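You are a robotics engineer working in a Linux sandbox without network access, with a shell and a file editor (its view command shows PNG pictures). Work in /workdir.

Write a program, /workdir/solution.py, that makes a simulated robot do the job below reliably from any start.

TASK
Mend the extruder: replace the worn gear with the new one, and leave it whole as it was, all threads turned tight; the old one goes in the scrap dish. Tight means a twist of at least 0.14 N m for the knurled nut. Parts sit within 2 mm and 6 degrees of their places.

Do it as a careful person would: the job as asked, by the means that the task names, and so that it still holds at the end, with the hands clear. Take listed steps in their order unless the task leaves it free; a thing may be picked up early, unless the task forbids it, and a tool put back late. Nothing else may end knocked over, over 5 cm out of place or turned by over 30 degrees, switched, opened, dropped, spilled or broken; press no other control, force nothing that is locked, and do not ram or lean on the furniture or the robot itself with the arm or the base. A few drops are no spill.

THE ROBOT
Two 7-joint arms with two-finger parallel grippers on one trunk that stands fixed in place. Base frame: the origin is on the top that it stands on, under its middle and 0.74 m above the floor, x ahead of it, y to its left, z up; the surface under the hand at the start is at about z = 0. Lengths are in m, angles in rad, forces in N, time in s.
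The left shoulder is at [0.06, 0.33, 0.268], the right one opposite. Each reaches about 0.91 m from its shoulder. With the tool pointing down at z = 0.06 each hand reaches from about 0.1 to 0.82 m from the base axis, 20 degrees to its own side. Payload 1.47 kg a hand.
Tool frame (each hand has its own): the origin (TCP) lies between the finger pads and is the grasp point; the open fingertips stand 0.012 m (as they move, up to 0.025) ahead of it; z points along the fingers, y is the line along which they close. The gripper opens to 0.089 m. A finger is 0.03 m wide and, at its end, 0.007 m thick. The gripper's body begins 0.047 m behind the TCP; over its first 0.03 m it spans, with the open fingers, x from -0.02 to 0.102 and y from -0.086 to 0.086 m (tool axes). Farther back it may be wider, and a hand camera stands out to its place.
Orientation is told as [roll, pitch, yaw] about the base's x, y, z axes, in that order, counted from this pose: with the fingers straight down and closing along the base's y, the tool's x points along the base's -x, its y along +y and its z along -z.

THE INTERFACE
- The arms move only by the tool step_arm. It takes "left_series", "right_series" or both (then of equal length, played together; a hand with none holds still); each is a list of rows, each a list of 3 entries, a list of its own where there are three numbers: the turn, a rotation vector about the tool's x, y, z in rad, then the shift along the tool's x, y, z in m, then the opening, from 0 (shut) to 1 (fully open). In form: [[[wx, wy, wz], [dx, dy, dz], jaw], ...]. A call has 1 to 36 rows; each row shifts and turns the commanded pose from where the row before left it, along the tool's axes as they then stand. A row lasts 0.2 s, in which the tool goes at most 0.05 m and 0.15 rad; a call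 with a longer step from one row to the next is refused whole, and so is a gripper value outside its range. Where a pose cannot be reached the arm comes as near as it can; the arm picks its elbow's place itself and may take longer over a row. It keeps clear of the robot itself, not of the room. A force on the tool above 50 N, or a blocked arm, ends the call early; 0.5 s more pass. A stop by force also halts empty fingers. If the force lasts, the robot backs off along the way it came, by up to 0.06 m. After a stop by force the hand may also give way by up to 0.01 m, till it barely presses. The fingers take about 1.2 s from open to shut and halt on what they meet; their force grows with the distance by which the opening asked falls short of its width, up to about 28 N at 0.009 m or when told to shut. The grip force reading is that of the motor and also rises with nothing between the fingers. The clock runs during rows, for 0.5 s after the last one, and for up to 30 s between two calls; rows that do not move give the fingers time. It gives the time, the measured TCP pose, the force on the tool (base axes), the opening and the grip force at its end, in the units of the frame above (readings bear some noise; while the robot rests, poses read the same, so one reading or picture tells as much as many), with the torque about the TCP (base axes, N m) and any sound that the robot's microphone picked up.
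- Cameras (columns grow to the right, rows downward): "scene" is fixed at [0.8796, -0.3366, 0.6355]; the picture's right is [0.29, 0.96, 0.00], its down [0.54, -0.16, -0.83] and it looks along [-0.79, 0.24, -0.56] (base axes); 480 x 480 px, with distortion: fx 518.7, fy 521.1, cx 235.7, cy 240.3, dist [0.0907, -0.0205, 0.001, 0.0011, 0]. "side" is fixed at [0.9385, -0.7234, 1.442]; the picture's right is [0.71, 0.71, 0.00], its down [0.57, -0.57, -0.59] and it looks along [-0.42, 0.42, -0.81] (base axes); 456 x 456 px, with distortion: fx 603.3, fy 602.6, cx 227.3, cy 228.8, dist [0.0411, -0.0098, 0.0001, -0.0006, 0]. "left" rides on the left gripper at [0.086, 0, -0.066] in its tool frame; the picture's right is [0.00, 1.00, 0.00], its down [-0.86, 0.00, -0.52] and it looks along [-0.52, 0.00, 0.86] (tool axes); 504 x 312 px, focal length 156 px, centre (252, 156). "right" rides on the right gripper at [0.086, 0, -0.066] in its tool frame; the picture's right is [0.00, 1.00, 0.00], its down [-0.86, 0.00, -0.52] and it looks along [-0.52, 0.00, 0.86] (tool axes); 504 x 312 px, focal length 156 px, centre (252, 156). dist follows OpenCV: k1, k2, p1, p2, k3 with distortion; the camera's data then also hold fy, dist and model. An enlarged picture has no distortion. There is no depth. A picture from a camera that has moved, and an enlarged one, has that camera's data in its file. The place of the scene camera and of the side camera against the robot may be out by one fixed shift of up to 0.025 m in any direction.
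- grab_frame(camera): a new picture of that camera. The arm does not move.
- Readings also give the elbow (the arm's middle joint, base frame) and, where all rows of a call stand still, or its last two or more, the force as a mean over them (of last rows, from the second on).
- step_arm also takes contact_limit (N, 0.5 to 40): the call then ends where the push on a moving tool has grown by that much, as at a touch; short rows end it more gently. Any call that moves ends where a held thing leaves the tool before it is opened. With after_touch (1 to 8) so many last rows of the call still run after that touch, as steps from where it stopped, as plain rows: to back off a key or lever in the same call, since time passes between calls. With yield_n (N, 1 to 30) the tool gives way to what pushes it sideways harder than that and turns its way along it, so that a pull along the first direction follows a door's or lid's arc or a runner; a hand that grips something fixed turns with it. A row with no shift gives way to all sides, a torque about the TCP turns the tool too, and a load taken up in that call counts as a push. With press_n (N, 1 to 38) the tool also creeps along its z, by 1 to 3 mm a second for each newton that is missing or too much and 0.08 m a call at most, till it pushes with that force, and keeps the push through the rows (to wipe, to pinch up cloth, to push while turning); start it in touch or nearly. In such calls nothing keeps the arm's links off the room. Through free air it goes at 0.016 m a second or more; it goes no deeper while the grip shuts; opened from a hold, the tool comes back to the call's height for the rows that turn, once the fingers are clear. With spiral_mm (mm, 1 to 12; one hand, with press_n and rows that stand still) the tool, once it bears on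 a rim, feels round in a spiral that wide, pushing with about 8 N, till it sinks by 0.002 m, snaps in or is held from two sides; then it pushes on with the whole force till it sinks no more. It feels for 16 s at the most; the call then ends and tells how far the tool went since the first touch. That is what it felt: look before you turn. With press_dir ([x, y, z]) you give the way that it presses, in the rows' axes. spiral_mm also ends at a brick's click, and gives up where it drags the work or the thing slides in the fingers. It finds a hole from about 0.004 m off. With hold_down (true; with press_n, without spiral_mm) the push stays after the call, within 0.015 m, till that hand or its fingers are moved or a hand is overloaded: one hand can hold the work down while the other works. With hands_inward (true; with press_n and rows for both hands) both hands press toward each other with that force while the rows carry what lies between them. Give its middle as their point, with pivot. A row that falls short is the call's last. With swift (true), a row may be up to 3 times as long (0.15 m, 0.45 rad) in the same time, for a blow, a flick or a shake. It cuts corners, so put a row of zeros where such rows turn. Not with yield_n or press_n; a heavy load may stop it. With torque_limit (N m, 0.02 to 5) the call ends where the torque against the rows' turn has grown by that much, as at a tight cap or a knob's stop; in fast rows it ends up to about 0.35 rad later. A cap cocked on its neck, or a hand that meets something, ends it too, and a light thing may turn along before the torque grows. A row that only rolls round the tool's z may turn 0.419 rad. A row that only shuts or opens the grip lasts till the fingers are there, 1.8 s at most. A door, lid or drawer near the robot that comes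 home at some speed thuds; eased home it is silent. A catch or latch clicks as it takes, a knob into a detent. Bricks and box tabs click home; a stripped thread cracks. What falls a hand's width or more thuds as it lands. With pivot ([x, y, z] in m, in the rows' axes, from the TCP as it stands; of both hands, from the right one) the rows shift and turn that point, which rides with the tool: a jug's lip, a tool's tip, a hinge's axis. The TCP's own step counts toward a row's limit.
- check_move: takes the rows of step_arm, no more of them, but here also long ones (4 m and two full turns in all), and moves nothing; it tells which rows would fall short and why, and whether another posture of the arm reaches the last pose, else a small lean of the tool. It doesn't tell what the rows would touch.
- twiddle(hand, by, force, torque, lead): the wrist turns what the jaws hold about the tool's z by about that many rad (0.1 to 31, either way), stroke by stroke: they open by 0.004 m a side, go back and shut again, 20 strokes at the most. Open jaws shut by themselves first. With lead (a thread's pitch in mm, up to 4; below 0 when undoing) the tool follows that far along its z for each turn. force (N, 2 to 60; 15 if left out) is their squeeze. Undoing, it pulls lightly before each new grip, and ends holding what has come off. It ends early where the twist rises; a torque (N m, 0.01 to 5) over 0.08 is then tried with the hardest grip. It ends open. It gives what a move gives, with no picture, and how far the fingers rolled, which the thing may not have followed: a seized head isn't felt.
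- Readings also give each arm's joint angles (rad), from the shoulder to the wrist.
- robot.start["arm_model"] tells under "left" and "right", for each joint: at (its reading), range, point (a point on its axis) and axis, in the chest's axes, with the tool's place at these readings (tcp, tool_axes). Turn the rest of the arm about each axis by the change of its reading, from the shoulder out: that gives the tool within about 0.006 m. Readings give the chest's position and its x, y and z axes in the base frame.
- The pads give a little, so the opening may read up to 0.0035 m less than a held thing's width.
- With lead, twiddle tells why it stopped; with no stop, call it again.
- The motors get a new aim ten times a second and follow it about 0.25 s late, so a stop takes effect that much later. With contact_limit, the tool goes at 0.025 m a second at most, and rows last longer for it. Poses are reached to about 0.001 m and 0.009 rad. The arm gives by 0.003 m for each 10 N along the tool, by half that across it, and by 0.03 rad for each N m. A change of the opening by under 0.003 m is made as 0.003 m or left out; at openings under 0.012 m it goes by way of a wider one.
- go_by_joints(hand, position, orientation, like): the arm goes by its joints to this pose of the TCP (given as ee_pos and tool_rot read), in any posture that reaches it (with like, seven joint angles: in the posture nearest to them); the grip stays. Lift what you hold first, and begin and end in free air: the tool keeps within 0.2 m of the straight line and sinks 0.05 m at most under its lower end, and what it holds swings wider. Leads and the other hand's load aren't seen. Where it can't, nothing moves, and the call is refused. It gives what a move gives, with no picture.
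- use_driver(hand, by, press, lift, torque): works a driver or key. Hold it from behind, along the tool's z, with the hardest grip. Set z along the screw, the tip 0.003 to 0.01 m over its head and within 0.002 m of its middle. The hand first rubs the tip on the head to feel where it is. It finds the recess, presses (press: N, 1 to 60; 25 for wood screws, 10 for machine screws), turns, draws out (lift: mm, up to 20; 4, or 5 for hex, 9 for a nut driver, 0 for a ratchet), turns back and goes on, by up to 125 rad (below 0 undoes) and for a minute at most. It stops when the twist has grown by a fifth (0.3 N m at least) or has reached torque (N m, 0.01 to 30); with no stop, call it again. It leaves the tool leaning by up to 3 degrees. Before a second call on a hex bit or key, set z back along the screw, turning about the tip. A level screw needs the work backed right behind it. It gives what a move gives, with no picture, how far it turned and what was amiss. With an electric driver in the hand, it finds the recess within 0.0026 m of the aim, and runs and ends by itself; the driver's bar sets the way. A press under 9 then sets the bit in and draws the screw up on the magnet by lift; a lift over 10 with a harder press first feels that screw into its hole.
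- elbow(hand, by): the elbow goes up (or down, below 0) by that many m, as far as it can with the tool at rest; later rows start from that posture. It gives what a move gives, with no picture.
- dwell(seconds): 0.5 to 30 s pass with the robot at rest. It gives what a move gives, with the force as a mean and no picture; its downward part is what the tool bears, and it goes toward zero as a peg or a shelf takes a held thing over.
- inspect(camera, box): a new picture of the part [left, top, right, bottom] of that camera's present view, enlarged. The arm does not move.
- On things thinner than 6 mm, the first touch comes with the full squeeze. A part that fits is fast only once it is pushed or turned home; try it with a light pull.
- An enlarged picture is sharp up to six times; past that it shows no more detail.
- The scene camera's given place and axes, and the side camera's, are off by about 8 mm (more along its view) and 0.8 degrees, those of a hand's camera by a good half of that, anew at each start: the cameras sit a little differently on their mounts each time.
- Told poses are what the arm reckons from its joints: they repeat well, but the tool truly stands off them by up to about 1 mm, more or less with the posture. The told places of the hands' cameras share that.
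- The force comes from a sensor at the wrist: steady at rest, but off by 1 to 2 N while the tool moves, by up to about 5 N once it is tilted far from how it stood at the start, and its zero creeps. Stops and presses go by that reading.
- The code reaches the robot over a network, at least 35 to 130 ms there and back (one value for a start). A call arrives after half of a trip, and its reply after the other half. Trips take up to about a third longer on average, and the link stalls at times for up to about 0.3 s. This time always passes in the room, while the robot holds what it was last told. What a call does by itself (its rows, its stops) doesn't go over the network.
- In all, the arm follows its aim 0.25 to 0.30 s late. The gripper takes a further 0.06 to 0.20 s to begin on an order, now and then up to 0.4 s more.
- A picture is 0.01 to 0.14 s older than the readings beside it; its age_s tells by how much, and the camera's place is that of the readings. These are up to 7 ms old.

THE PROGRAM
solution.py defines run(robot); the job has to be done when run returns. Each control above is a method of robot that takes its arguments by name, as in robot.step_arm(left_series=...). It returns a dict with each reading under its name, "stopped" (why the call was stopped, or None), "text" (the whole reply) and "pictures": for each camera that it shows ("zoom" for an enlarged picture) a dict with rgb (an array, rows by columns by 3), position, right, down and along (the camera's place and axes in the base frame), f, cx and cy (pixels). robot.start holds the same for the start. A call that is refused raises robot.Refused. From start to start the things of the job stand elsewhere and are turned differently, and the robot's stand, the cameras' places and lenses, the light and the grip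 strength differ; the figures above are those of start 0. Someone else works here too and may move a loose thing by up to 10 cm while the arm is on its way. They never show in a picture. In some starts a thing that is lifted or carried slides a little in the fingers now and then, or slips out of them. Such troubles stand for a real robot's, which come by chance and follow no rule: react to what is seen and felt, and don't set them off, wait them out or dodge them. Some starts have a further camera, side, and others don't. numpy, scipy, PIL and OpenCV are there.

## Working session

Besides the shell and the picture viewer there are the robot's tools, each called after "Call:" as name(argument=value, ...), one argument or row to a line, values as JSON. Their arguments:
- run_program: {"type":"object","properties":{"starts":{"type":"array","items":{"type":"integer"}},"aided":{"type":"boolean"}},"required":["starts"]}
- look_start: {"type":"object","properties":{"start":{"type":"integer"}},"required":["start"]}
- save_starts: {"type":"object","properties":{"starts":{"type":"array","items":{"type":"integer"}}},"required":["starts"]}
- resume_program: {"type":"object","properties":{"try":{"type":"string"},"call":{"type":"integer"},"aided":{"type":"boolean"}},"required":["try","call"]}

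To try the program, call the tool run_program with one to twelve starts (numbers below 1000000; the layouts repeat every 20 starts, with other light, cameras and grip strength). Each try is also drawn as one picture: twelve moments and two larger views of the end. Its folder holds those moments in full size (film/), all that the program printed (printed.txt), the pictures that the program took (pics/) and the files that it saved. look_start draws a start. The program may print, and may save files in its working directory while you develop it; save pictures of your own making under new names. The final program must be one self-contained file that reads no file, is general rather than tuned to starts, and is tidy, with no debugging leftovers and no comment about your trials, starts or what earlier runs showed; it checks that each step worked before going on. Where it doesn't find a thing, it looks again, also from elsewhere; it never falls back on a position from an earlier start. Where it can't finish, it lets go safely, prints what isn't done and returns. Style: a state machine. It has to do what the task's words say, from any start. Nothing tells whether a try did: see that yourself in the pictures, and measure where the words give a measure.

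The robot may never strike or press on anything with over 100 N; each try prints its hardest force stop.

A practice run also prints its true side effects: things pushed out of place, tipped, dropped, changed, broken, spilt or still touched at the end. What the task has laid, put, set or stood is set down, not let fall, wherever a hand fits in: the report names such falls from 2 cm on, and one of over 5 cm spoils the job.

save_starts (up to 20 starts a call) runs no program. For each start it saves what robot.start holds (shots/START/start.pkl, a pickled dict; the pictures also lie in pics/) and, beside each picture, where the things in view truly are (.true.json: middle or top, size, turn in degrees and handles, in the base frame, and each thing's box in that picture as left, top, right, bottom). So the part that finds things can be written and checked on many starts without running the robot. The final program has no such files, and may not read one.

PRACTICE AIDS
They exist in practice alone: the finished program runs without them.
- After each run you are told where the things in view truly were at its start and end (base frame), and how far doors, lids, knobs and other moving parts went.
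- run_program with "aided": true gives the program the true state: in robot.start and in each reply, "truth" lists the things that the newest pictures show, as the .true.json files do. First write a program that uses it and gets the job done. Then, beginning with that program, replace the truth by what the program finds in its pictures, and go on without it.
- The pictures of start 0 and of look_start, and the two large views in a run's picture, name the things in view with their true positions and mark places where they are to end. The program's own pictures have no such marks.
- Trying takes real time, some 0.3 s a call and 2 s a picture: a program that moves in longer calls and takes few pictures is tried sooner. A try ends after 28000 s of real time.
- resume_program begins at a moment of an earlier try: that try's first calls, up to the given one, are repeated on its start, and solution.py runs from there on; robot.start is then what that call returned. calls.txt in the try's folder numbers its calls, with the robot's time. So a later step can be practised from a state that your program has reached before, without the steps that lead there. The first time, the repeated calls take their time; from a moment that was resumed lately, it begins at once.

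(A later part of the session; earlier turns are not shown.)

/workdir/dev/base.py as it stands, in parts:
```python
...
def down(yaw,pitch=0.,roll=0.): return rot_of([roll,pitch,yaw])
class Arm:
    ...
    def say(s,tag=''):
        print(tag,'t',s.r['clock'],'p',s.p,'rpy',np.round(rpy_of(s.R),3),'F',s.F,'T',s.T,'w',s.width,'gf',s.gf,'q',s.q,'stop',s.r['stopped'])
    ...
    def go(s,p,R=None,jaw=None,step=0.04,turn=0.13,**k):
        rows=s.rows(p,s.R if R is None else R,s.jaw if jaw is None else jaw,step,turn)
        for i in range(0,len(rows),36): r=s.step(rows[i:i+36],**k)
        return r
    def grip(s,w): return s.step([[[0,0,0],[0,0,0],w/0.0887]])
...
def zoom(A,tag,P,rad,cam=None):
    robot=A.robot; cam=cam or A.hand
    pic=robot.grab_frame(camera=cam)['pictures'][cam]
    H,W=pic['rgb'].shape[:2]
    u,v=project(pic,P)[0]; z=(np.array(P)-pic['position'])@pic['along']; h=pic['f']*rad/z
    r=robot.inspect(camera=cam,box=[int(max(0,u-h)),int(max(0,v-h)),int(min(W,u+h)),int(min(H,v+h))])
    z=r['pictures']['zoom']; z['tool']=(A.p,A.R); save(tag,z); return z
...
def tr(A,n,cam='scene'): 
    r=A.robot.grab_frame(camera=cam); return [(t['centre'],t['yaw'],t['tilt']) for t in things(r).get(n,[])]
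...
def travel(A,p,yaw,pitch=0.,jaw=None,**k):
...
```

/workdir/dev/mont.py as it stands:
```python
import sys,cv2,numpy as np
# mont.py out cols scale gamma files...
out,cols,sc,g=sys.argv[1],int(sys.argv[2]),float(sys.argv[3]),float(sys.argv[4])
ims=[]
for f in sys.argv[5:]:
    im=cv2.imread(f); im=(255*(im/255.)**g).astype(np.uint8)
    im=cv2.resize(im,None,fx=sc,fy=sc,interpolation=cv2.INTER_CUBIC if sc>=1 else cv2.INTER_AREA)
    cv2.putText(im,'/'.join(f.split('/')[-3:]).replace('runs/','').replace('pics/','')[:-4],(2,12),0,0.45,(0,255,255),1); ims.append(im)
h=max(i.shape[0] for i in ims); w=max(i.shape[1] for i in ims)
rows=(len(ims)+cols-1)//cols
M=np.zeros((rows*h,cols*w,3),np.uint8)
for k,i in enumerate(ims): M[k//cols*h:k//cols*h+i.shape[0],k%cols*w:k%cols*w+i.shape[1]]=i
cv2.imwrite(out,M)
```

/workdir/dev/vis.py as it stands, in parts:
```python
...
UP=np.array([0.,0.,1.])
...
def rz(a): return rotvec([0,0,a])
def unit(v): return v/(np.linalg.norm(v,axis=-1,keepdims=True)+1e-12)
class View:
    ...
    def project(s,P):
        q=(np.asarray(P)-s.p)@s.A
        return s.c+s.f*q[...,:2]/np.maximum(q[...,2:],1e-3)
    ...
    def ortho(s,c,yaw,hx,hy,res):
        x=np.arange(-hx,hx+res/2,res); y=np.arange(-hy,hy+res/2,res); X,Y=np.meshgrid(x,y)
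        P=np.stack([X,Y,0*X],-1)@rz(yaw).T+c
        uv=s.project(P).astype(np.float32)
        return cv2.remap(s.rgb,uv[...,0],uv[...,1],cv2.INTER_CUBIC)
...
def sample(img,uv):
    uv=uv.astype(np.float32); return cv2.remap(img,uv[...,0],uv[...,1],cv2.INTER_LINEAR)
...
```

View /workdir/dev/m.png

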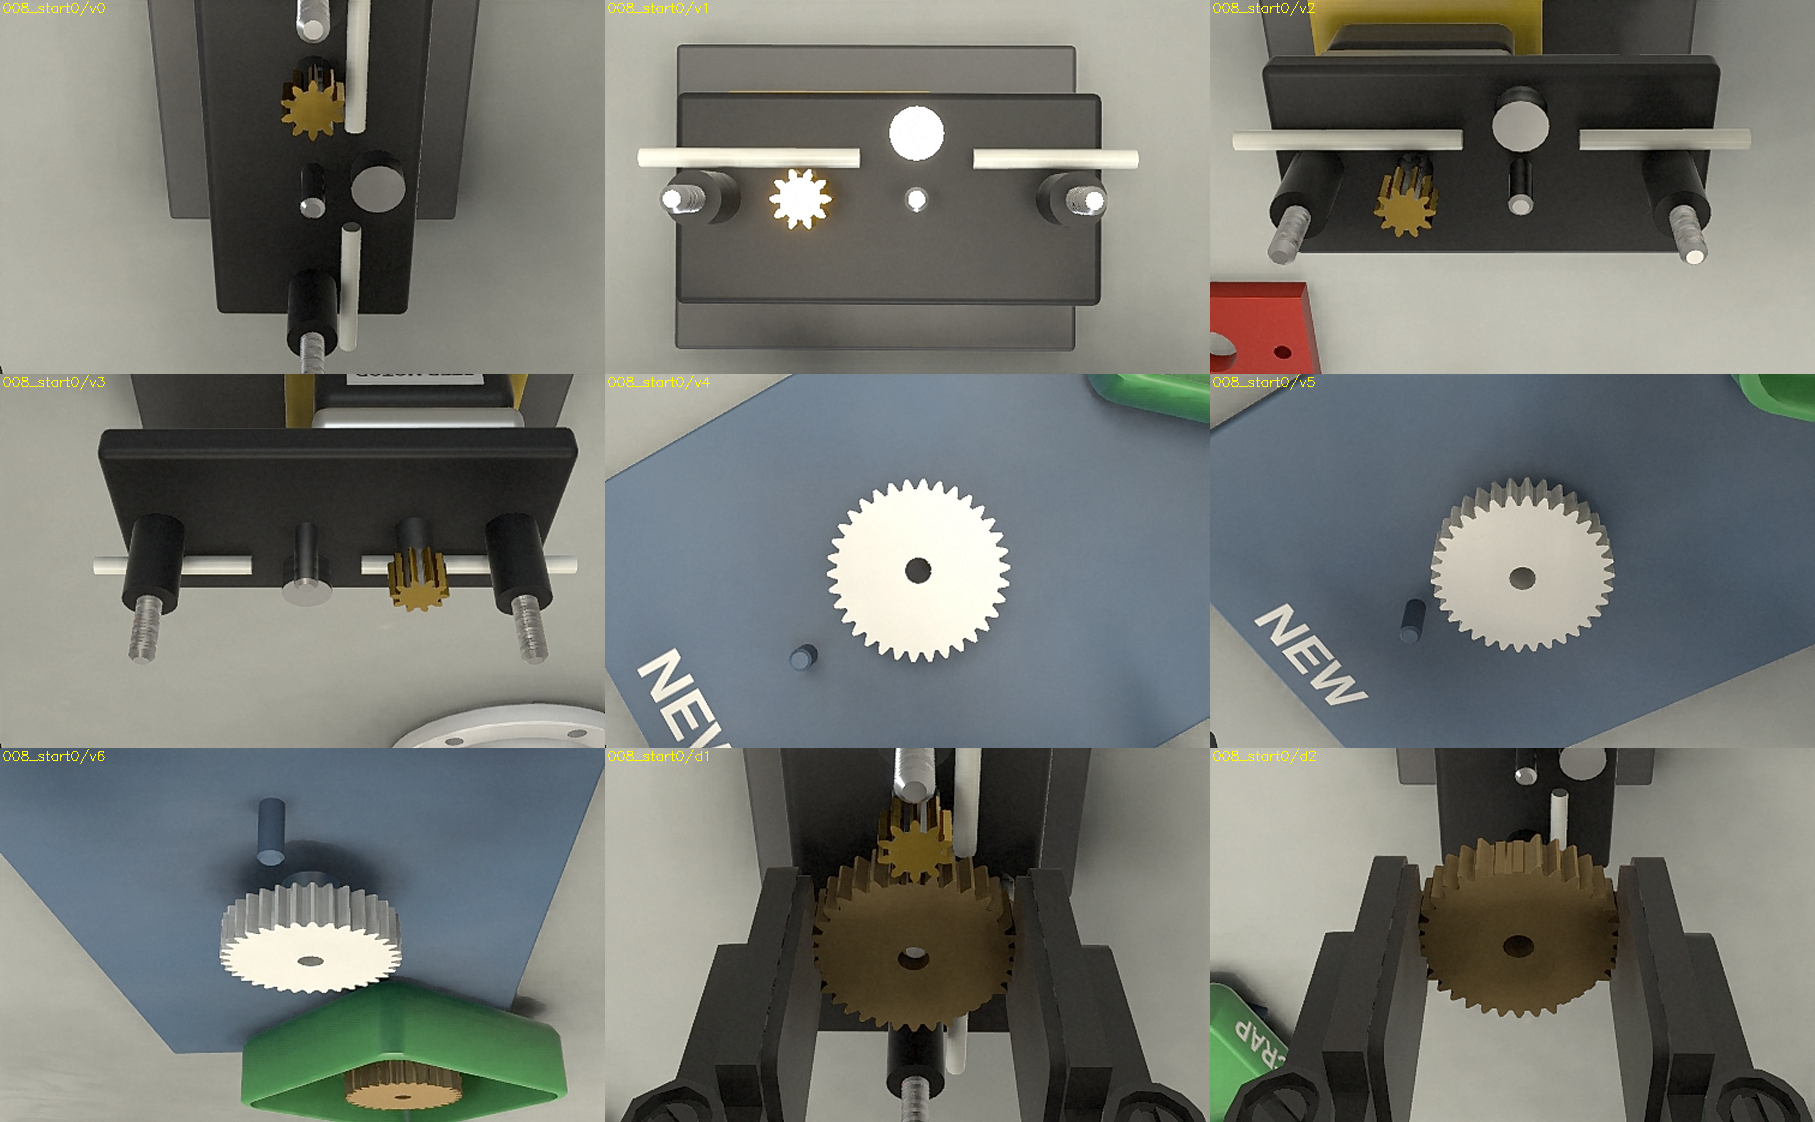

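View /workdir/dev/m2.png

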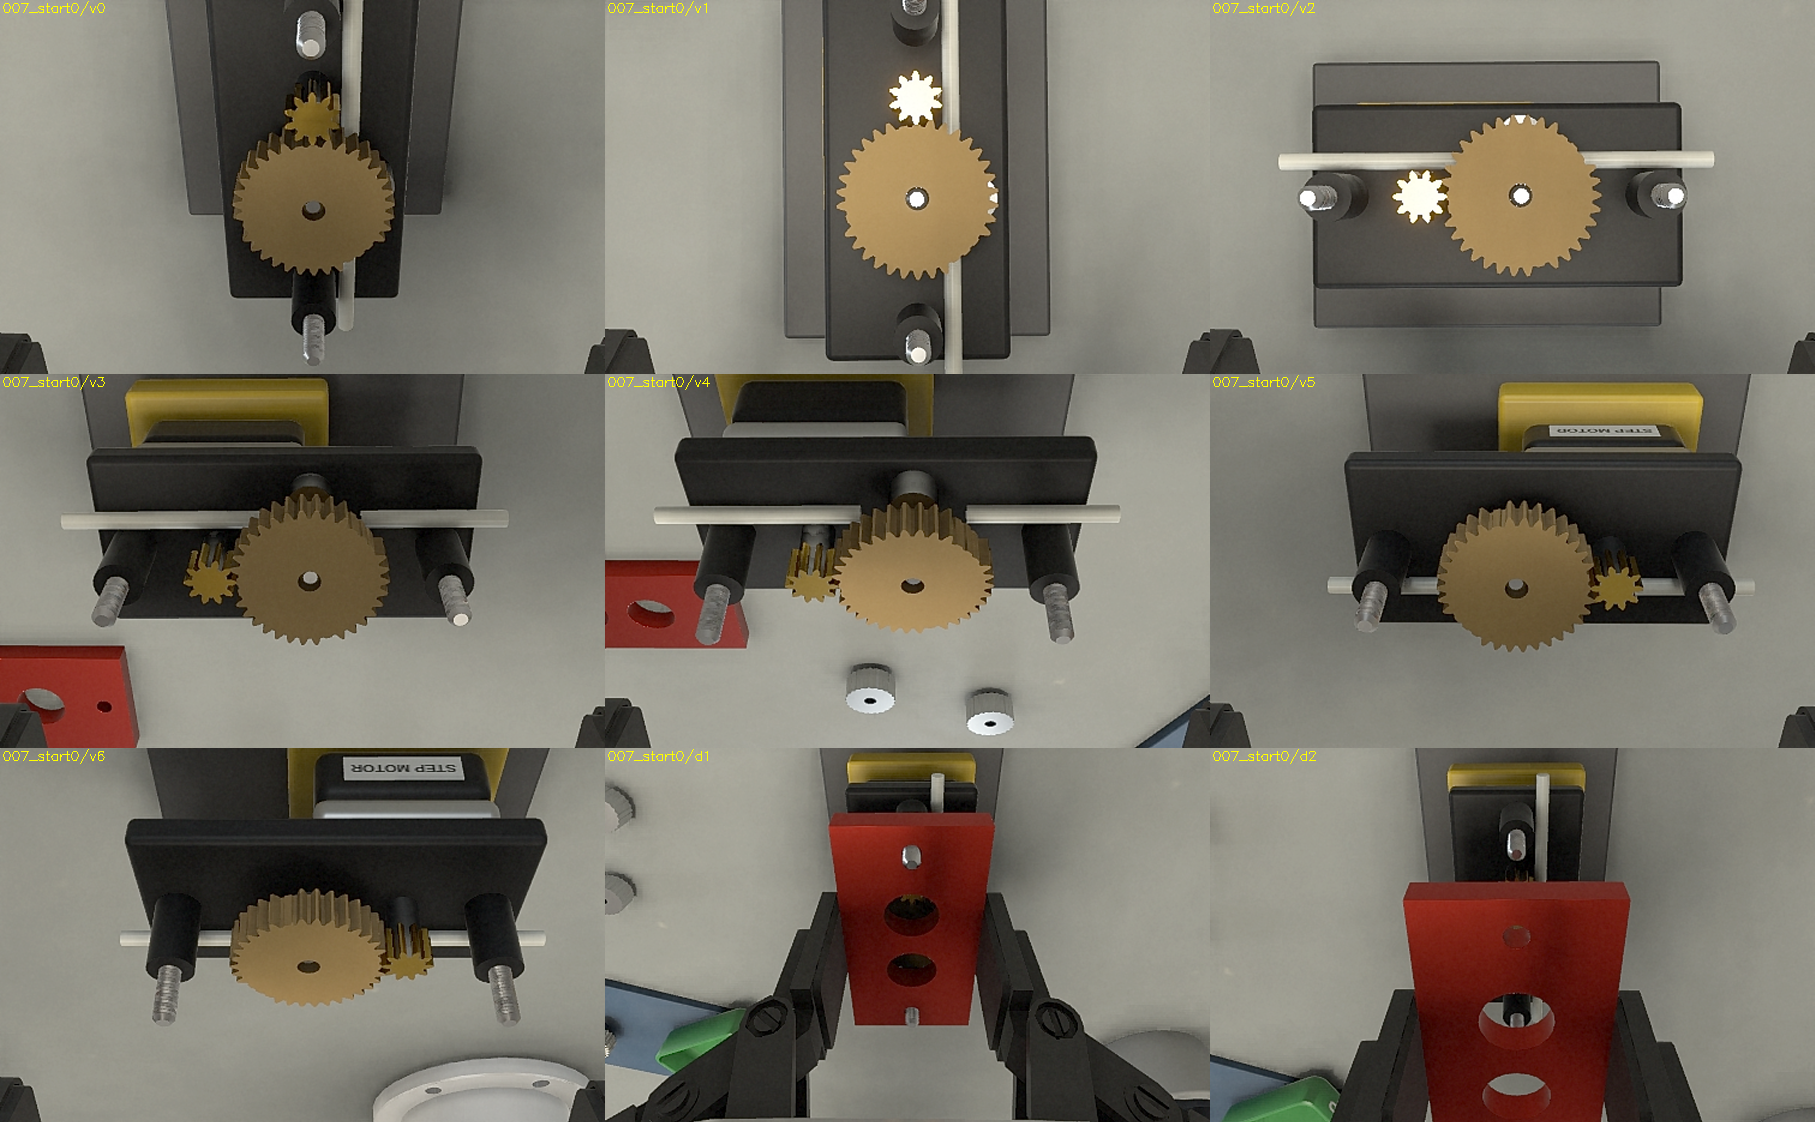

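```bash
cd /workdir; cat > dev/t5.py <<'E'
import sys,glob,json,time; sys.path.insert(0,'dev')
from vis import *
fix,R,t=pickle.load(open('dev/cal0.pkl','rb'))
print(fix,t,np.degrees(np.arctan2(R[1,0],R[0,0])))
def L(f): return View(pickle.load(open(f+'.pkl','rb')),fix)
V=[L(f'runs/008_start0/v{i}') for i in range(4)]
W=[L(f'runs/007_start0/v{i}') for i in range(7)]
yaw=np.radians(110)
def show(V,c,zs,hx,hy,res):
    rows=[]
    for z in zs:
        rows.append(np.hstack([v.ortho(np.array([c[0],c[1],z]),yaw,hx,hy,res) for v in V]))
    im=np.vstack(rows); return np.clip(255*(np.clip(im,0,255)/255)**0.7,0,255).astype(np.uint8)[:,:,::-1].copy()
def tri(V,uv):
    A=np.zeros((3,3));b=np.zeros(3)
    for v,u in zip(V,uv):
        d=unit(v.A@np.r_[(np.array(u)-v.c)/v.f,1]); M=np.eye(3)-np.outer(d,d); A+=M; b+=M@v.p
    X=np.linalg.solve(A,b); return X,[np.round(v.project(X)-u,1) for v,u in zip(V,uv)]
s=1.2
def pts(l): return [((x%604.8+0.5)/s-0.5,(y%374.4+0.5)/s-0.5) for x,y in l]
pin=tri(V,pts([(312.5,208),(917,199),(1520.5,205.5),(306,585)]));print('pin',pin)
pinion=tri(V,pts([(311.5,110.5),(800,199.5),(1405.5,212),(419,594)]));print('pinion',pinion)
s1=tri(V,pts([(313,29),(671,199),(1281,256),(537,657)]));print('stud',s1)
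s2=tri(V[1:],pts([(1096,200),(1694,256),(143,657)]));print('stud',s2)
c=(s1[0]+s2[0])/2; d=s2[0]-s1[0]; yaw=np.arctan2(d[1],d[0]); print(np.linalg.norm(d),np.degrees(yaw))
for n,p in (('pin',pin),('pinion',pinion)): print(n,rz(yaw).T@(p[0]-c))
cv2.imwrite('dev/m.png',show(V,pinion[0],[pinion[0][2]],0.009,0.009,0.00004))
E
python3 dev/t5.py
```

```text
[ 0.00570186 -0.00710743 -0.00203299  0.00026939 -0.00160244 -0.01025123] [ 0.26863697 -0.15028     0.0836032 ] 109.74241399051391
pin (array([ 0.26619868, -0.14392385,  0.07183294]), [array([-0.9,  0.2]), array([-1.4, -0.4]), array([ 0.9, -0.5]), array([-0.3,  0.2])])
pinion (array([ 0.27408948, -0.16498267,  0.07410859]), [array([-0.5, -0.2]), array([-0.5, -0.5]), array([0.6, 0. ]), array([-0.1,  0.1])])
stud (array([ 0.28114445, -0.18446782,  0.08848525]), [array([-1.2, -1.1]), array([-0.3, -0.3]), array([ 0.3, -0.3]), array([-0.9,  0.6])])
stud (array([ 0.25557049, -0.11475211,  0.08845564]), [array([-3.1,  0.5]), array([ 0.9, -0.5]), array([-1.9,  0.7])])
0.0742583917744644 110.14466114727344
pin [ 6.08175053e-03  6.84791331e-05 -1.66375116e-02]
pinion [-1.64063470e-02 -8.71275877e-05 -1.43618607e-02]
```

View /workdir/dev/m.png

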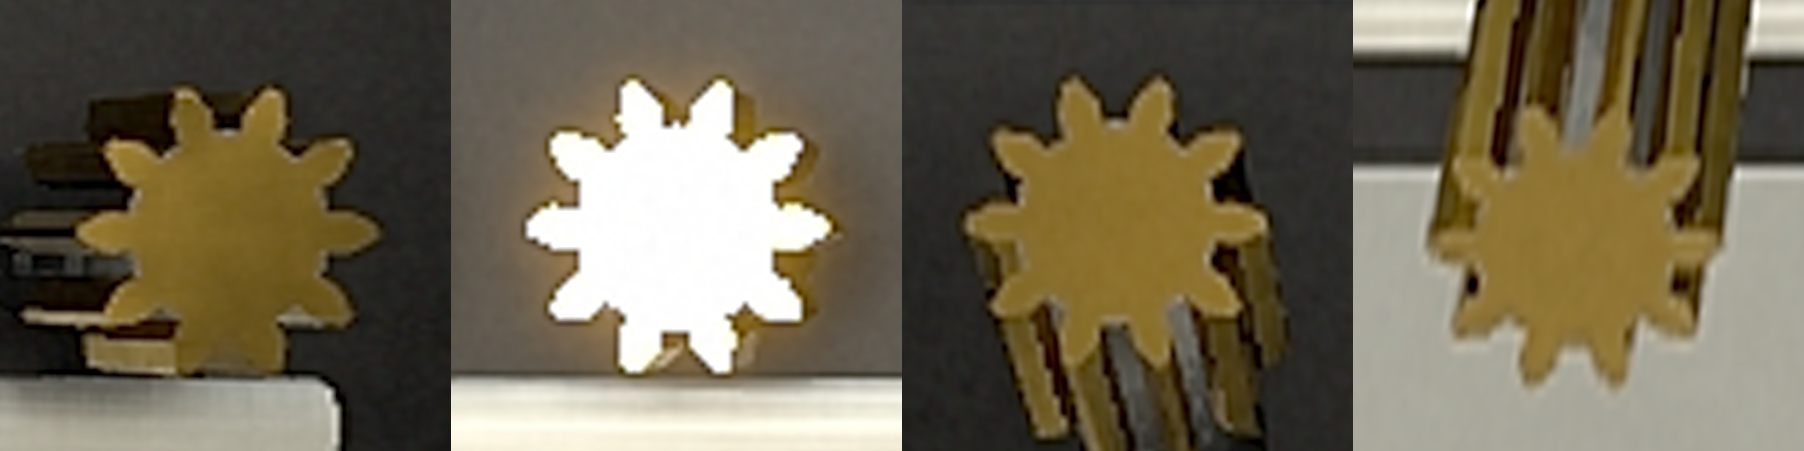

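```bash
cd /workdir; cat >> dev/t5.py <<'E'
G=[L(f'runs/008_start0/v{i}') for i in (4,5,6)]
g=tri(G,pts([(918,570.5),(1522,578),(310,961)]));print('gear',g)
wg=tri(W,pts([(313.5,210),(917,198.5),(1521,195),(310.5,581),(912,586),(1516.5,588),(309,967)]));print('worn',wg)
a=show(G,g[0],[g[0][2]],0.021,0.021,0.00007); b=show([W[1],W[3],W[5]],wg[0],[wg[0][2]],0.021,0.021,0.00007)
cv2.imwrite('dev/m.png',np.vstack([a,b]))
for v,cc in ((G[0],g[0]),(W[1],wg[0])):
    th=np.arange(720)*np.pi/360
    for r in np.arange(0.0145,0.019,0.0005):
        P=cc+r*np.stack([np.cos(th+yaw),np.sin(th+yaw),0*th],1)
        x=sample(v.rgb,v.project(P)[None])[0,:,0]; F=np.fft.rfft(x); k=np.abs(F[15:60]).argmax()+15
        print(round(r*1000,1),k,round(abs(F[k])/360),round(x.mean()),round(-np.angle(F[k])/2/np.pi,2))
E
python3 dev/t5.py
```

```text
[ 0.00570186 -0.00710743 -0.00203299  0.00026939 -0.00160244 -0.01025123] [ 0.26863697 -0.15028     0.0836032 ] 109.74241399051391
pin (array([ 0.26619868, -0.14392385,  0.07183294]), [array([-0.9,  0.2]), array([-1.4, -0.4]), array([ 0.9, -0.5]), array([-0.3,  0.2])])
pinion (array([ 0.27408948, -0.16498267,  0.07410859]), [array([-0.5, -0.2]), array([-0.5, -0.5]), array([0.6, 0. ]), array([-0.1,  0.1])])
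stud (array([ 0.28114445, -0.18446782,  0.08848525]), [array([-1.2, -1.1]), array([-0.3, -0.3]), array([ 0.3, -0.3]), array([-0.9,  0.6])])
stud (array([ 0.25557049, -0.11475211,  0.08845564]), [array([-3.1,  0.5]), array([ 0.9, -0.5]), array([-1.9,  0.7])])
0.0742583917744644 110.14466114727344
pin [ 6.08175053e-03  6.84791331e-05 -1.66375116e-02]
pinion [-1.64063470e-02 -8.71275877e-05 -1.43618607e-02]
gear (array([0.43324979, 0.09248355, 0.02241311]), [array([-0.4,  0.3]), array([ 0.5, -0.1]), array([0.3, 0. ])])
worn (array([ 0.26599841, -0.14440071,  0.07446883]), [array([-0.1,  0.9]), array([-0.8, -0.3]), array([-1.5,  0.1]), array([-0.7, -0.4]), array([ 0.6, -0.6]), array([-0.6,  0.2]), array([-0.5,  0.1])])
14.5 18 0 252 0.01
15.0 34 0 252 -0.26
15.5 34 1 253 0.22
16.0 34 54 221 -0.29
16.5 34 104 185 -0.28
17.0 34 112 162 -0.29
17.5 34 97 133 -0.28
18.0 34 24 88 -0.29
18.5 17 0 77 0.37
14.5 16 0 150 -0.44
15.0 16 0 150 -0.48
15.5 33 1 150 -0.31
16.0 34 24 136 -0.0
16.5 34 42 113 -0.0
17.0 34 45 102 -0.0
17.5 34 44 88 -0.0
18.0 34 21 69 0.0
18.5 20 11 65 0.5
```

View /workdir/dev/m.png

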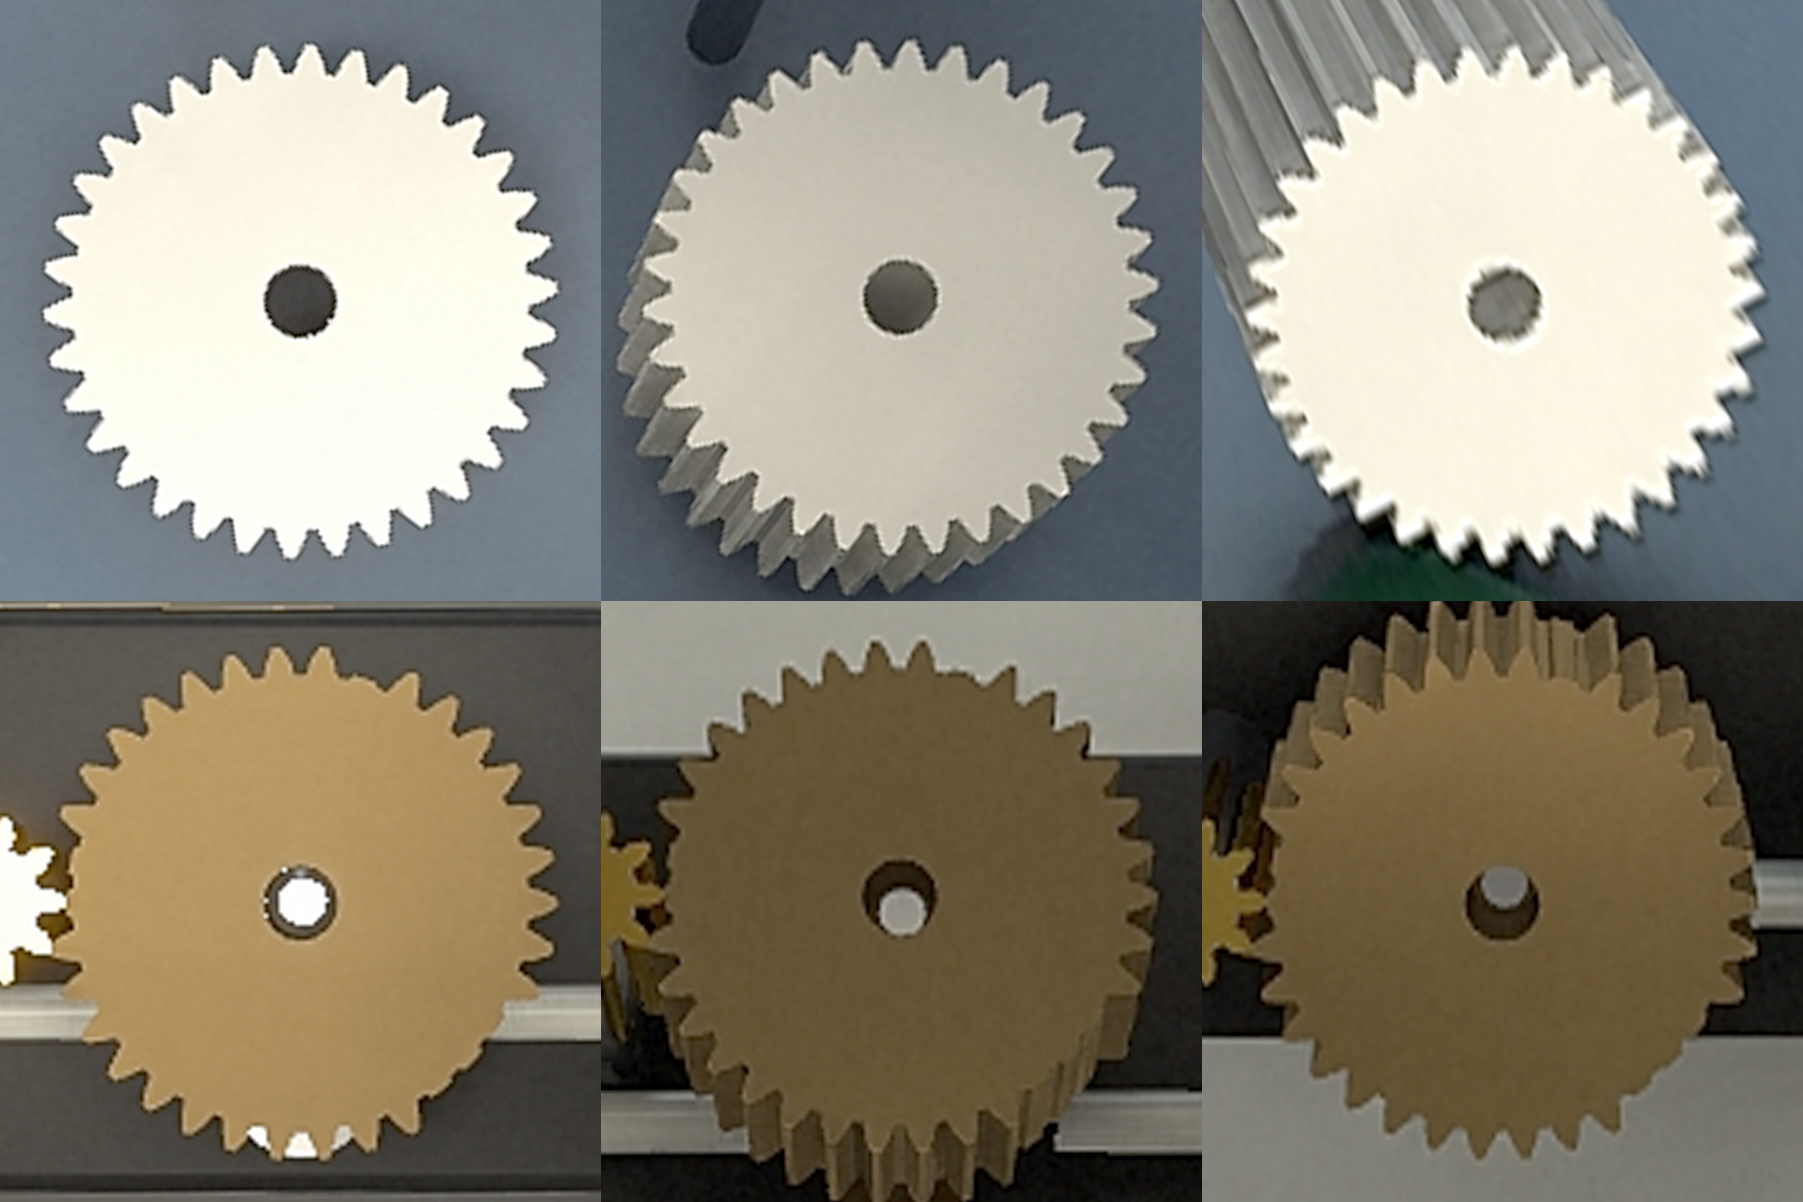

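```bash
cd /workdir; cat > dev/e8.py <<'E'
MOUNT=np.array([0.0863,0,-0.0655])
def off(A):
    pic=A.robot.grab_frame(camera=A.hand)['pictures'][A.hand]
    return np.array(pic['position'])-A.R@MOUNT-A.p
def run(robot):
    A=Arm(robot,'left'); A.say()
    g=np.array([0.43325,0.0925,0.0224]); R=down(3.0)
    travel(A,[g[0],g[1],0.14],3.0,jaw=0.05/0.0887)
    A.go(g+[0,0,0.05],R); o=off(A); print('off',o); zoom(A,'g0',g,0.03)
    A.go(g+[0,0,0.018]-o,R,step=0.005,contact_limit=5); A.say(); print(off(A)); zoom(A,'g1',g,0.025)
    A.grip(0); A.say('gear'); zoom(A,'g2',g,0.025)
    A.go(A.p+[0,0,0.02],step=0.004,contact_limit=8); A.say('lift')
    A.go(A.p+[0,0,0.08]); zoom(A,'g3',A.p-[0,0,0.018],0.025)
    pin=np.array([0.2661,-0.1441,0.0718]); yaw=1.92
    travel(A,[pin[0],pin[1],0.13],yaw); zoom(A,'g4',A.p-[0,0,0.018],0.025)
    A.go([pin[0],pin[1],0.112],down(yaw)); o=off(A); print('off',o); zoom(A,'g5',A.p-[0,0,0.018],0.025)
    ex=np.array([np.cos(yaw),np.sin(yaw),0]); ey=np.array([-ex[1],ex[0],0])
    k=0
    for dx,dy,da in [(0,0,0),(0,0,0.046),(0,0,0.092),(0,0,0.138),(1,0,0),(-1,0,0),(0,1,0),(0,-1,0),(2,0,0),(-2,0,0),(0,2,0),(0,-2,0)]:
        p=np.array([pin[0],pin[1],0])-o+(dx*ex+dy*ey)*0.001; R=down(yaw+da)
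        A.go(p+[0,0,0.118],R); A.go(p+[0,0,0.111],R); zoom(A,f'h{k:02d}',A.p-[0,0,0.018],0.025); e0=A.p-p
        A.go(p+[0,0,0.088],R,step=0.002,contact_limit=4); e=A.p-p
        zoom(A,f'i{k:02d}',A.p-[0,0,0.018],0.025); k+=1
        print((dx,dy,da),'before',np.round([e0@ex*1e3,e0@ey*1e3],2),'after',np.round([e@ex*1e3,e@ey*1e3,e[2]*1e3],2),A.F,A.T,A.r['stopped'],tr(A,'new gear'),tr(A,'extruder'))
        A.go(A.p*[1,1,0]+[0,0,0.112],step=0.004)
E
(echo "import time"; cat dev/base.py dev/e8.py) > solution.py; tail -3 runs/008_start0/calls.txt
```

```text
211 570.7 s grab_frame
212 570.8 s inspect
213 572.1 s step_arm
```

Call:
resume_program(
  try="008_start0",
  call=213,
  aided=true,
)

```text
start 0: the program ran to its end; ended at 659 s after 143 calls; force stops 0; side effects: new gear is still touched; picture: runs/010_start0/film.png
truly, at the start (base frame, m): extruder middle [0.271, -0.154, 0.045], turned 110.0 degrees; new gear middle [0.434, 0.093, 0.015], turned 76.0 degrees; extruder cover middle [0.269, -0.15, 0.08], turned 110.0 degrees; knurled nut middle [0.282, -0.185, 0.09], turned 110.0 degrees; knurled nut middle [0.257, -0.115, 0.09], turned 110.0 degrees; worn gear middle [0.267, -0.145, 0.067], turned 110.0 degrees; scrap dish top [0.332, 0.079, 0.01], turned 135.0 degrees; parts board middle [0.409, 0.098, 0.009], turned 87.0 degrees; scrap dish middle [0.332, 0.079, 0.017], turned -45.0 degrees
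truly, at the end (base frame, m): extruder middle [0.27, -0.152, 0.045], turned 110.0 degrees; new gear middle [0.269, -0.142, 0.086], turned 13.0 degrees; extruder cover middle [0.399, -0.218, 0.004], turned 110.0 degrees; knurled nut middle [0.419, -0.109, 0.007], turned 20.0 degrees; knurled nut middle [0.419, -0.05, 0.007], turned -71.0 degrees; worn gear middle [0.333, 0.078, 0.019], turned 136.0 degrees; scrap dish top [0.332, 0.079, 0.01], turned 135.0 degrees; scrap dish middle [0.332, 0.079, 0.017], turned -45.0 degrees; parts board middle [0.409, 0.098, 0.009], turned 87.0 degrees
 the force on the tool changed by as much as was asked; the commanded pose now lies on the row's line, as far along as the tool got [([0.267, -0.143, 0.067], 13.0, 1)] [([0.27, -0.153, 0.045], 110.0, 0)]
(-1, 0, 0) before [0.1  0.34] after [  0.41   0.01 107.47] [-0.2  1.   0.1] [-0.06 -0.03  0.  ] stopped in row 4 (left hand): the force on the tool changed by as much as was asked; the commanded pose now lies on the row's line, as far along as the tool got [([0.267, -0.144, 0.081], 13.0, 1)] [([0.27, -0.153, 0.045], 110.0, 0)]
(0, 1, 0) before [-0.42 -0.52] after [ -0.31  -1.09 107.37] [-0.2  0.8  0.1] [-0.06  0.02  0.  ] stopped in row 4 (left hand): the force on the tool changed by as much as was asked; the commanded pose now lies on the row's line, as far along as the tool got [([0.267, -0.144, 0.081], 13.0, 0)] [([0.27, -0.153, 0.045], 110.0, 0)]
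(0, -1, 0) before [0.4  0.23] after [  0.06  -0.4  108.07] [-0.1  0.9  0.1] [-0.11 -0.05  0.  ] stopped in row 4 (left hand): the force on the tool changed by as much as was asked; the commanded pose now lies on the row's line, as far along as the tool got [([0.268, -0.143, 0.082], 13.0, 0)] [([0.27, -0.153, 0.045], 110.0, 0)]
(2, 0, 0) before [-0.32 -0.18] after [-1.6   0.4  97.47] [-0.1 -2.3 -1.3] [-0.12 -0.06  0.  ] stopped in row 9 (left hand): the force on the tool changed by as much as was asked; the commanded pose now lies on the row's line, as far along as the tool got [([0.266, -0.143, 0.071], 13.0, 1)] [([0.27, -0.153, 0.045], 110.0, 0)]
(-2, 0, 0) before [-0.05  0.12] after [ -0.33   0.22 107.87] [0.  0.6 0. ] [-0.11 -0.03  0.01] stopped in row 4 (left hand): the force on the tool changed by as much as was asked; the commanded pose now lies on the row's line, as far along as the tool got [([0.267, -0.146, 0.082], 13.0, 1)] [([0.27, -0.152, 0.045], 110.0, 0)]
(0, 2, 0) before [ 0.73 -0.98] after [  0.24  -0.27 108.17] [0.2 0.6 0. ] [-0.09  0.    0.01] stopped in row 3 (left hand): the force on the tool changed by as much as was asked; the commanded pose now lies on the row's line, as far along as the tool got [([0.265, -0.144, 0.082], 13.0, 1)] [([0.27, -0.152, 0.045], 110.0, 0)]
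(0, -2, 0) before [1.12 0.  ] after [  0.58  -0.01 107.97] [0.  0.6 0.2] [-0.07  0.    0.01] stopped in row 4 (left hand): the force on the tool changed by as much as was asked; the commanded pose now lies on the row's line, as far along as the tool got [([0.269, -0.142, 0.082], 13.0, 0)] [([0.27, -0.152, 0.045], 110.0, 0)]
```

```bash
cd /workdir; cut -c1-330 runs/010_start0/printed.txt | sed 's/the force on the tool changed by as much as was asked; the commanded pose now lies on the row.s line, as far along as the tool got/STOP/'; python3 dev/mont.py dev/m.png 4 0.95 0.7 runs/010_start0/g[0-5].png runs/010_start0/i0[0-589].png runs/010_start0/i1[01].png
```

```text
 t 572.1 p [0.463  0.0892 0.1608] rpy [ 0.    -0.599  3.005] F [-0.1  0.5  0.2] T [-0.08 -0.04  0.03] w 0.0883 gf 0.1 q [ 1.066  0.726 -0.878  1.47   0.56   1.815 -0.023] stop None
off [-0.0007 -0.     -0.0003]
 t 577.4 p [0.4343 0.0933 0.0403] rpy [0.002 0.    3.   ] F [0.  0.4 0. ] T [-0.07 -0.01  0.01] w 0.0503 gf 0.0 q [ 1.534  0.436 -0.951  2.316  0.606  0.651 -0.014] stop None
[-0.0008 -0.0007  0.0001]
gear t 579.3 p [0.4344 0.0924 0.0408] rpy [-0.005  0.002  2.998] F [0.2 0.2 0.6] T [-0.08  0.03 -0.01] w 0.034 gf 28.3 q [ 1.557  0.449 -0.972  2.313  0.614  0.658 -0.017] stop None
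lift t 581.5 p [0.4339 0.0921 0.0599] rpy [-0.005  0.002  2.998] F [-0.1  0.7 -0.5] T [-0.1  -0.01 -0.02] w 0.034 gf 28.3 q [ 1.613  0.398 -1.038  2.314  0.541  0.691  0.033] stop None
off [-0.0008 -0.0002  0.0002]
(0, 0, 0) before [-0.47 -0.24] after [-0.47  0.07 92.97] [-0.8  0.5  0.3] [-0.12 -0.01  0.  ] stopped in row 12 (left hand): STOP [([0.267, -0.144, 0.067], 13.0, 1)] [([0.27, -0.153, 0.045], 110.0, 0)]
(0, 0, 0.046) before [-0.7  -0.27] after [-0.49  0.29 93.07] [-0.2 -0.8  0.6] [-0.09 -0.04  0.  ] stopped in row 11 (left hand): STOP [([0.267, -0.144, 0.067], 16.0, 1)] [([0.27, -0.153, 0.045], 110.0, 0)
(0, 0, 0.092) before [-0.13 -0.48] after [ -0.    -0.42 107.57] [0.  0.5 0.1] [-0.05  0.02  0.  ] stopped in row 4 (left hand): STOP [([0.267, -0.143, 0.081], 18.0, 1)] [([0.27, -0.153, 0.045], 110.0, 0)]
(0, 0, 0.138) before [0.69 0.61] after [-0.11  0.16 93.17] [0.1 0.5 0.1] [-0.06  0.02  0.  ] stopped in row 12 (left hand): STOP [([0.267, -0.144, 0.067], 21.0, 0)] [([0.27, -0.153, 0.045], 110.0, 0)]
(1, 0, 0) before [-0.61 -1.09] after [-0.48  0.14 92.97] [-0.6  0.2  0.4] [-0.06 -0.03  0.01] stopped in row 12 (left hand): STOP [([0.267, -0.143, 0.067], 13.0, 1)] [([0.27, -0.153, 0.045], 110.0, 0)]
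(-1, 0, 0) before [0.1  0.34] after [  0.41   0.01 107.47] [-0.2  1.   0.1] [-0.06 -0.03  0.  ] stopped in row 4 (left hand): STOP [([0.267, -0.144, 0.081], 13.0, 1)] [([0.27, -0.153, 0.045], 110.0, 0)]
(0, 1, 0) before [-0.42 -0.52] after [ -0.31  -1.09 107.37] [-0.2  0.8  0.1] [-0.06  0.02  0.  ] stopped in row 4 (left hand): STOP [([0.267, -0.144, 0.081], 13.0, 0)] [([0.27, -0.153, 0.045], 110.0, 0)]
(0, -1, 0) before [0.4  0.23] after [  0.06  -0.4  108.07] [-0.1  0.9  0.1] [-0.11 -0.05  0.  ] stopped in row 4 (left hand): STOP [([0.268, -0.143, 0.082], 13.0, 0)] [([0.27, -0.153, 0.045], 110.0, 0)]
(2, 0, 0) before [-0.32 -0.18] after [-1.6   0.4  97.47] [-0.1 -2.3 -1.3] [-0.12 -0.06  0.  ] stopped in row 9 (left hand): STOP [([0.266, -0.143, 0.071], 13.0, 1)] [([0.27, -0.153, 0.045], 110.0, 0)]
(-2, 0, 0) before [-0.05  0.12] after [ -0.33   0.22 107.87] [0.  0.6 0. ] [-0.11 -0.03  0.01] stopped in row 4 (left hand): STOP [([0.267, -0.146, 0.082], 13.0, 1)] [([0.27, -0.152, 0.045], 110.0, 0)]
(0, 2, 0) before [ 0.73 -0.98] after [  0.24  -0.27 108.17] [0.2 0.6 0. ] [-0.09  0.    0.01] stopped in row 3 (left hand): STOP [([0.265, -0.144, 0.082], 13.0, 1)] [([0.27, -0.152, 0.045], 110.0, 0)]
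(0, -2, 0) before [1.12 0.  ] after [  0.58  -0.01 107.97] [0.  0.6 0.2] [-0.07  0.    0.01] stopped in row 4 (left hand): STOP [([0.269, -0.142, 0.082], 13.0, 0)] [([0.27, -0.152, 0.045], 110.0, 0)]
```

View /workdir/dev/m.png

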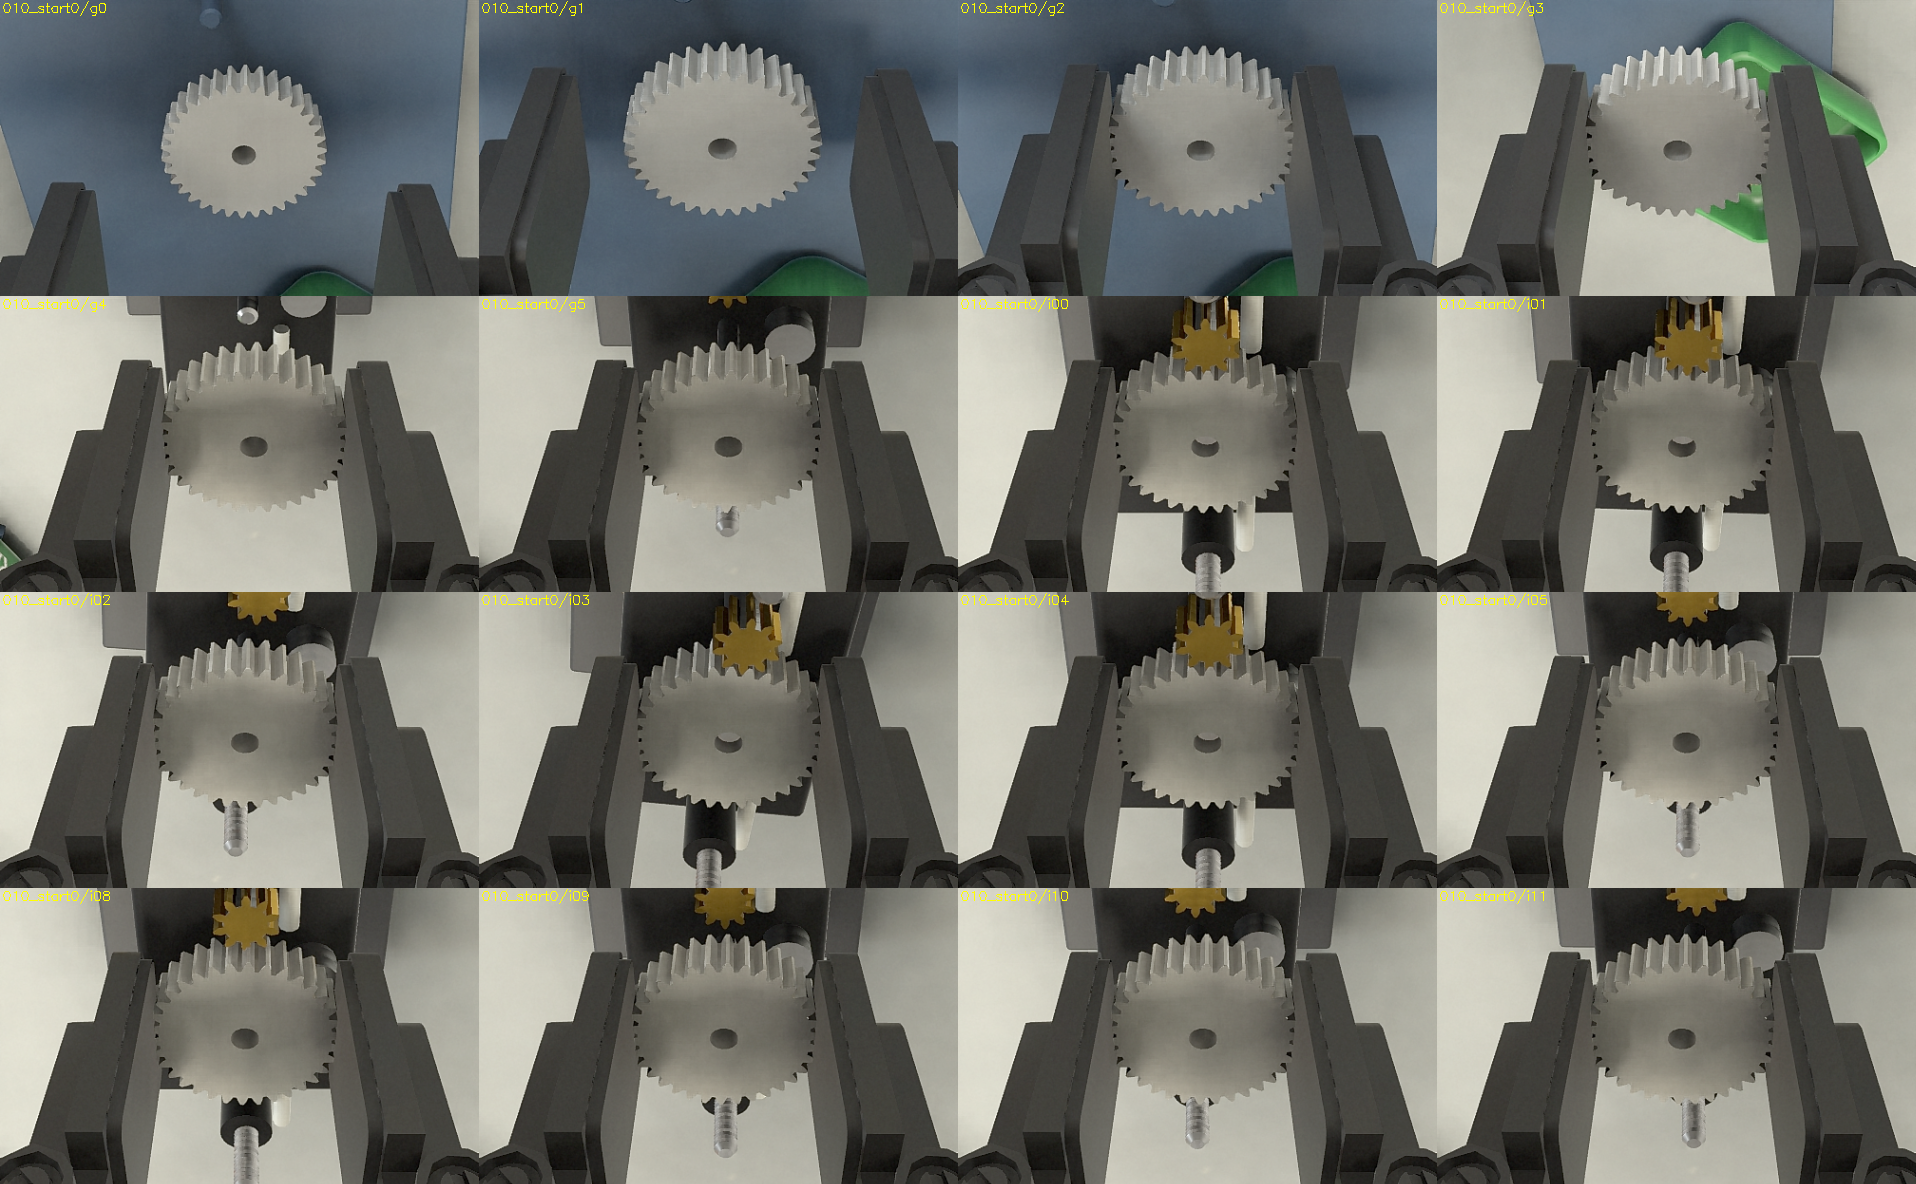

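```bash
cd /workdir; ls runs/005_start0/*.png runs/006_start0/*.png; cat > dev/t6.py <<'E'
import sys,glob,json,time; sys.path.insert(0,'dev')
from vis import *
fix,R,t=pickle.load(open('dev/cal0.pkl','rb'))
def L(f): return View(pickle.load(open(f+'.pkl','rb')),fix)
V=[L(f'runs/008_start0/v{i}') for i in range(4)]
def tri(V,uv):
    A=np.zeros((3,3));b=np.zeros(3)
    for v,u in zip(V,uv):
        d=unit(v.A@np.r_[(np.array(u)-v.c)/v.f,1]); M=np.eye(3)-np.outer(d,d); A+=M; b+=M@v.p
    X=np.linalg.solve(A,b); return X,[np.round(v.project(X)-u,1) for v,u in zip(V,uv)]
s=1.2
def pts(l): return [((x%604.8+0.5)/s-0.5,(y%374.4+0.5)/s-0.5) for x,y in l]
yaw=np.radians(110.1); c=np.array([0.26830,-0.14961,0.0835])
def rel(p): return np.round(1000*rz(yaw).T@(p[0]-c),2),p[1]
print('idler',rel(tri(V,pts([(378,187),(916,133),(1520.5,126),(306,590)]))))
print('tube end a',rel(tri(V[1:3],pts([(859,158),(1462,139.5)]))))
print('tube end b',rel(tri(V[1:],pts([(639,157.5),(1233,140),(577,565)]))))
print('tube end c',rel(tri(V[1:],pts([(974,158.5),(1580,139),(251,565)]))))
print('tube end d',rel(tri(V[1:],pts([(1138,158.5),(1750,138.5),(94,565)]))))
ims=[]
for z in (-0.0255,-0.0215):
    o=V[1].ortho(c+UP*z,yaw,0.062,0.03,0.0001 if 0 else 0.00008)
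    im=np.clip(255*(np.clip(o,0,255)/255)**0.6,0,255).astype(np.uint8)[:,:,::-1].copy()
    for k in range(-60,61,5):
        x=int(775+12.5*k); cv2.line(im,(x,370),(x,380),(0,255,255),1); cv2.putText(im,str(k),(x-8,365),0,0.35,(0,255,255))
    for k in range(-30,31,5):
        y=int(375+12.5*k); cv2.line(im,(770,y),(780,y),(0,255,255),1); cv2.putText(im,str(k),(785,y+4),0,0.35,(0,255,255))
    ims.append(im)
cv2.imwrite('dev/m.png',np.vstack(ims[:1]))
E
python3 dev/t6.py;  python3 dev/mont.py dev/m2.png 3 1.2 0.7 runs/005_start0/c*.png $(ls runs/006_start0/*.png | grep -v film | head -7)
```

```text
runs/005_start0/c0.png
runs/005_start0/c1.png
runs/005_start0/film.png
runs/006_start0/d0.png
runs/006_start0/d1.png
runs/006_start0/d2.png
runs/006_start0/d3.png
runs/006_start0/film.png
runs/006_start0/v0.png
runs/006_start0/v1.png
runs/006_start0/v2.png
runs/006_start0/v3.png
runs/006_start0/v4.png
runs/006_start0/v5.png
runs/006_start0/v6.png
idler (array([  6.  ,  13.53, -19.7 ]), [array([-0.9,  0.4]), array([-0.6, -0.1]), array([ 0.6, -0.8]), array([0.3, 0.2])])
tube end a (array([ -5.96,   8.42, -23.27]), [array([-0.5, -0. ]), array([ 0.5, -0. ])])
tube end b (array([-52.57,   8.44, -22.89]), [array([-1.3, -0.7]), array([1. , 0.5]), array([-0.3, -0.4])])
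tube end c (array([ 18.13,   8.54, -23.02]), [array([-1.1, -0.4]), array([0.8, 0.4]), array([-0.4, -0.2])])
tube end d (array([ 52.55,   8.65, -23.07]), [array([-1.3, -0.2]), array([0.5, 0.1]), array([-0.8,  0.1])])
```

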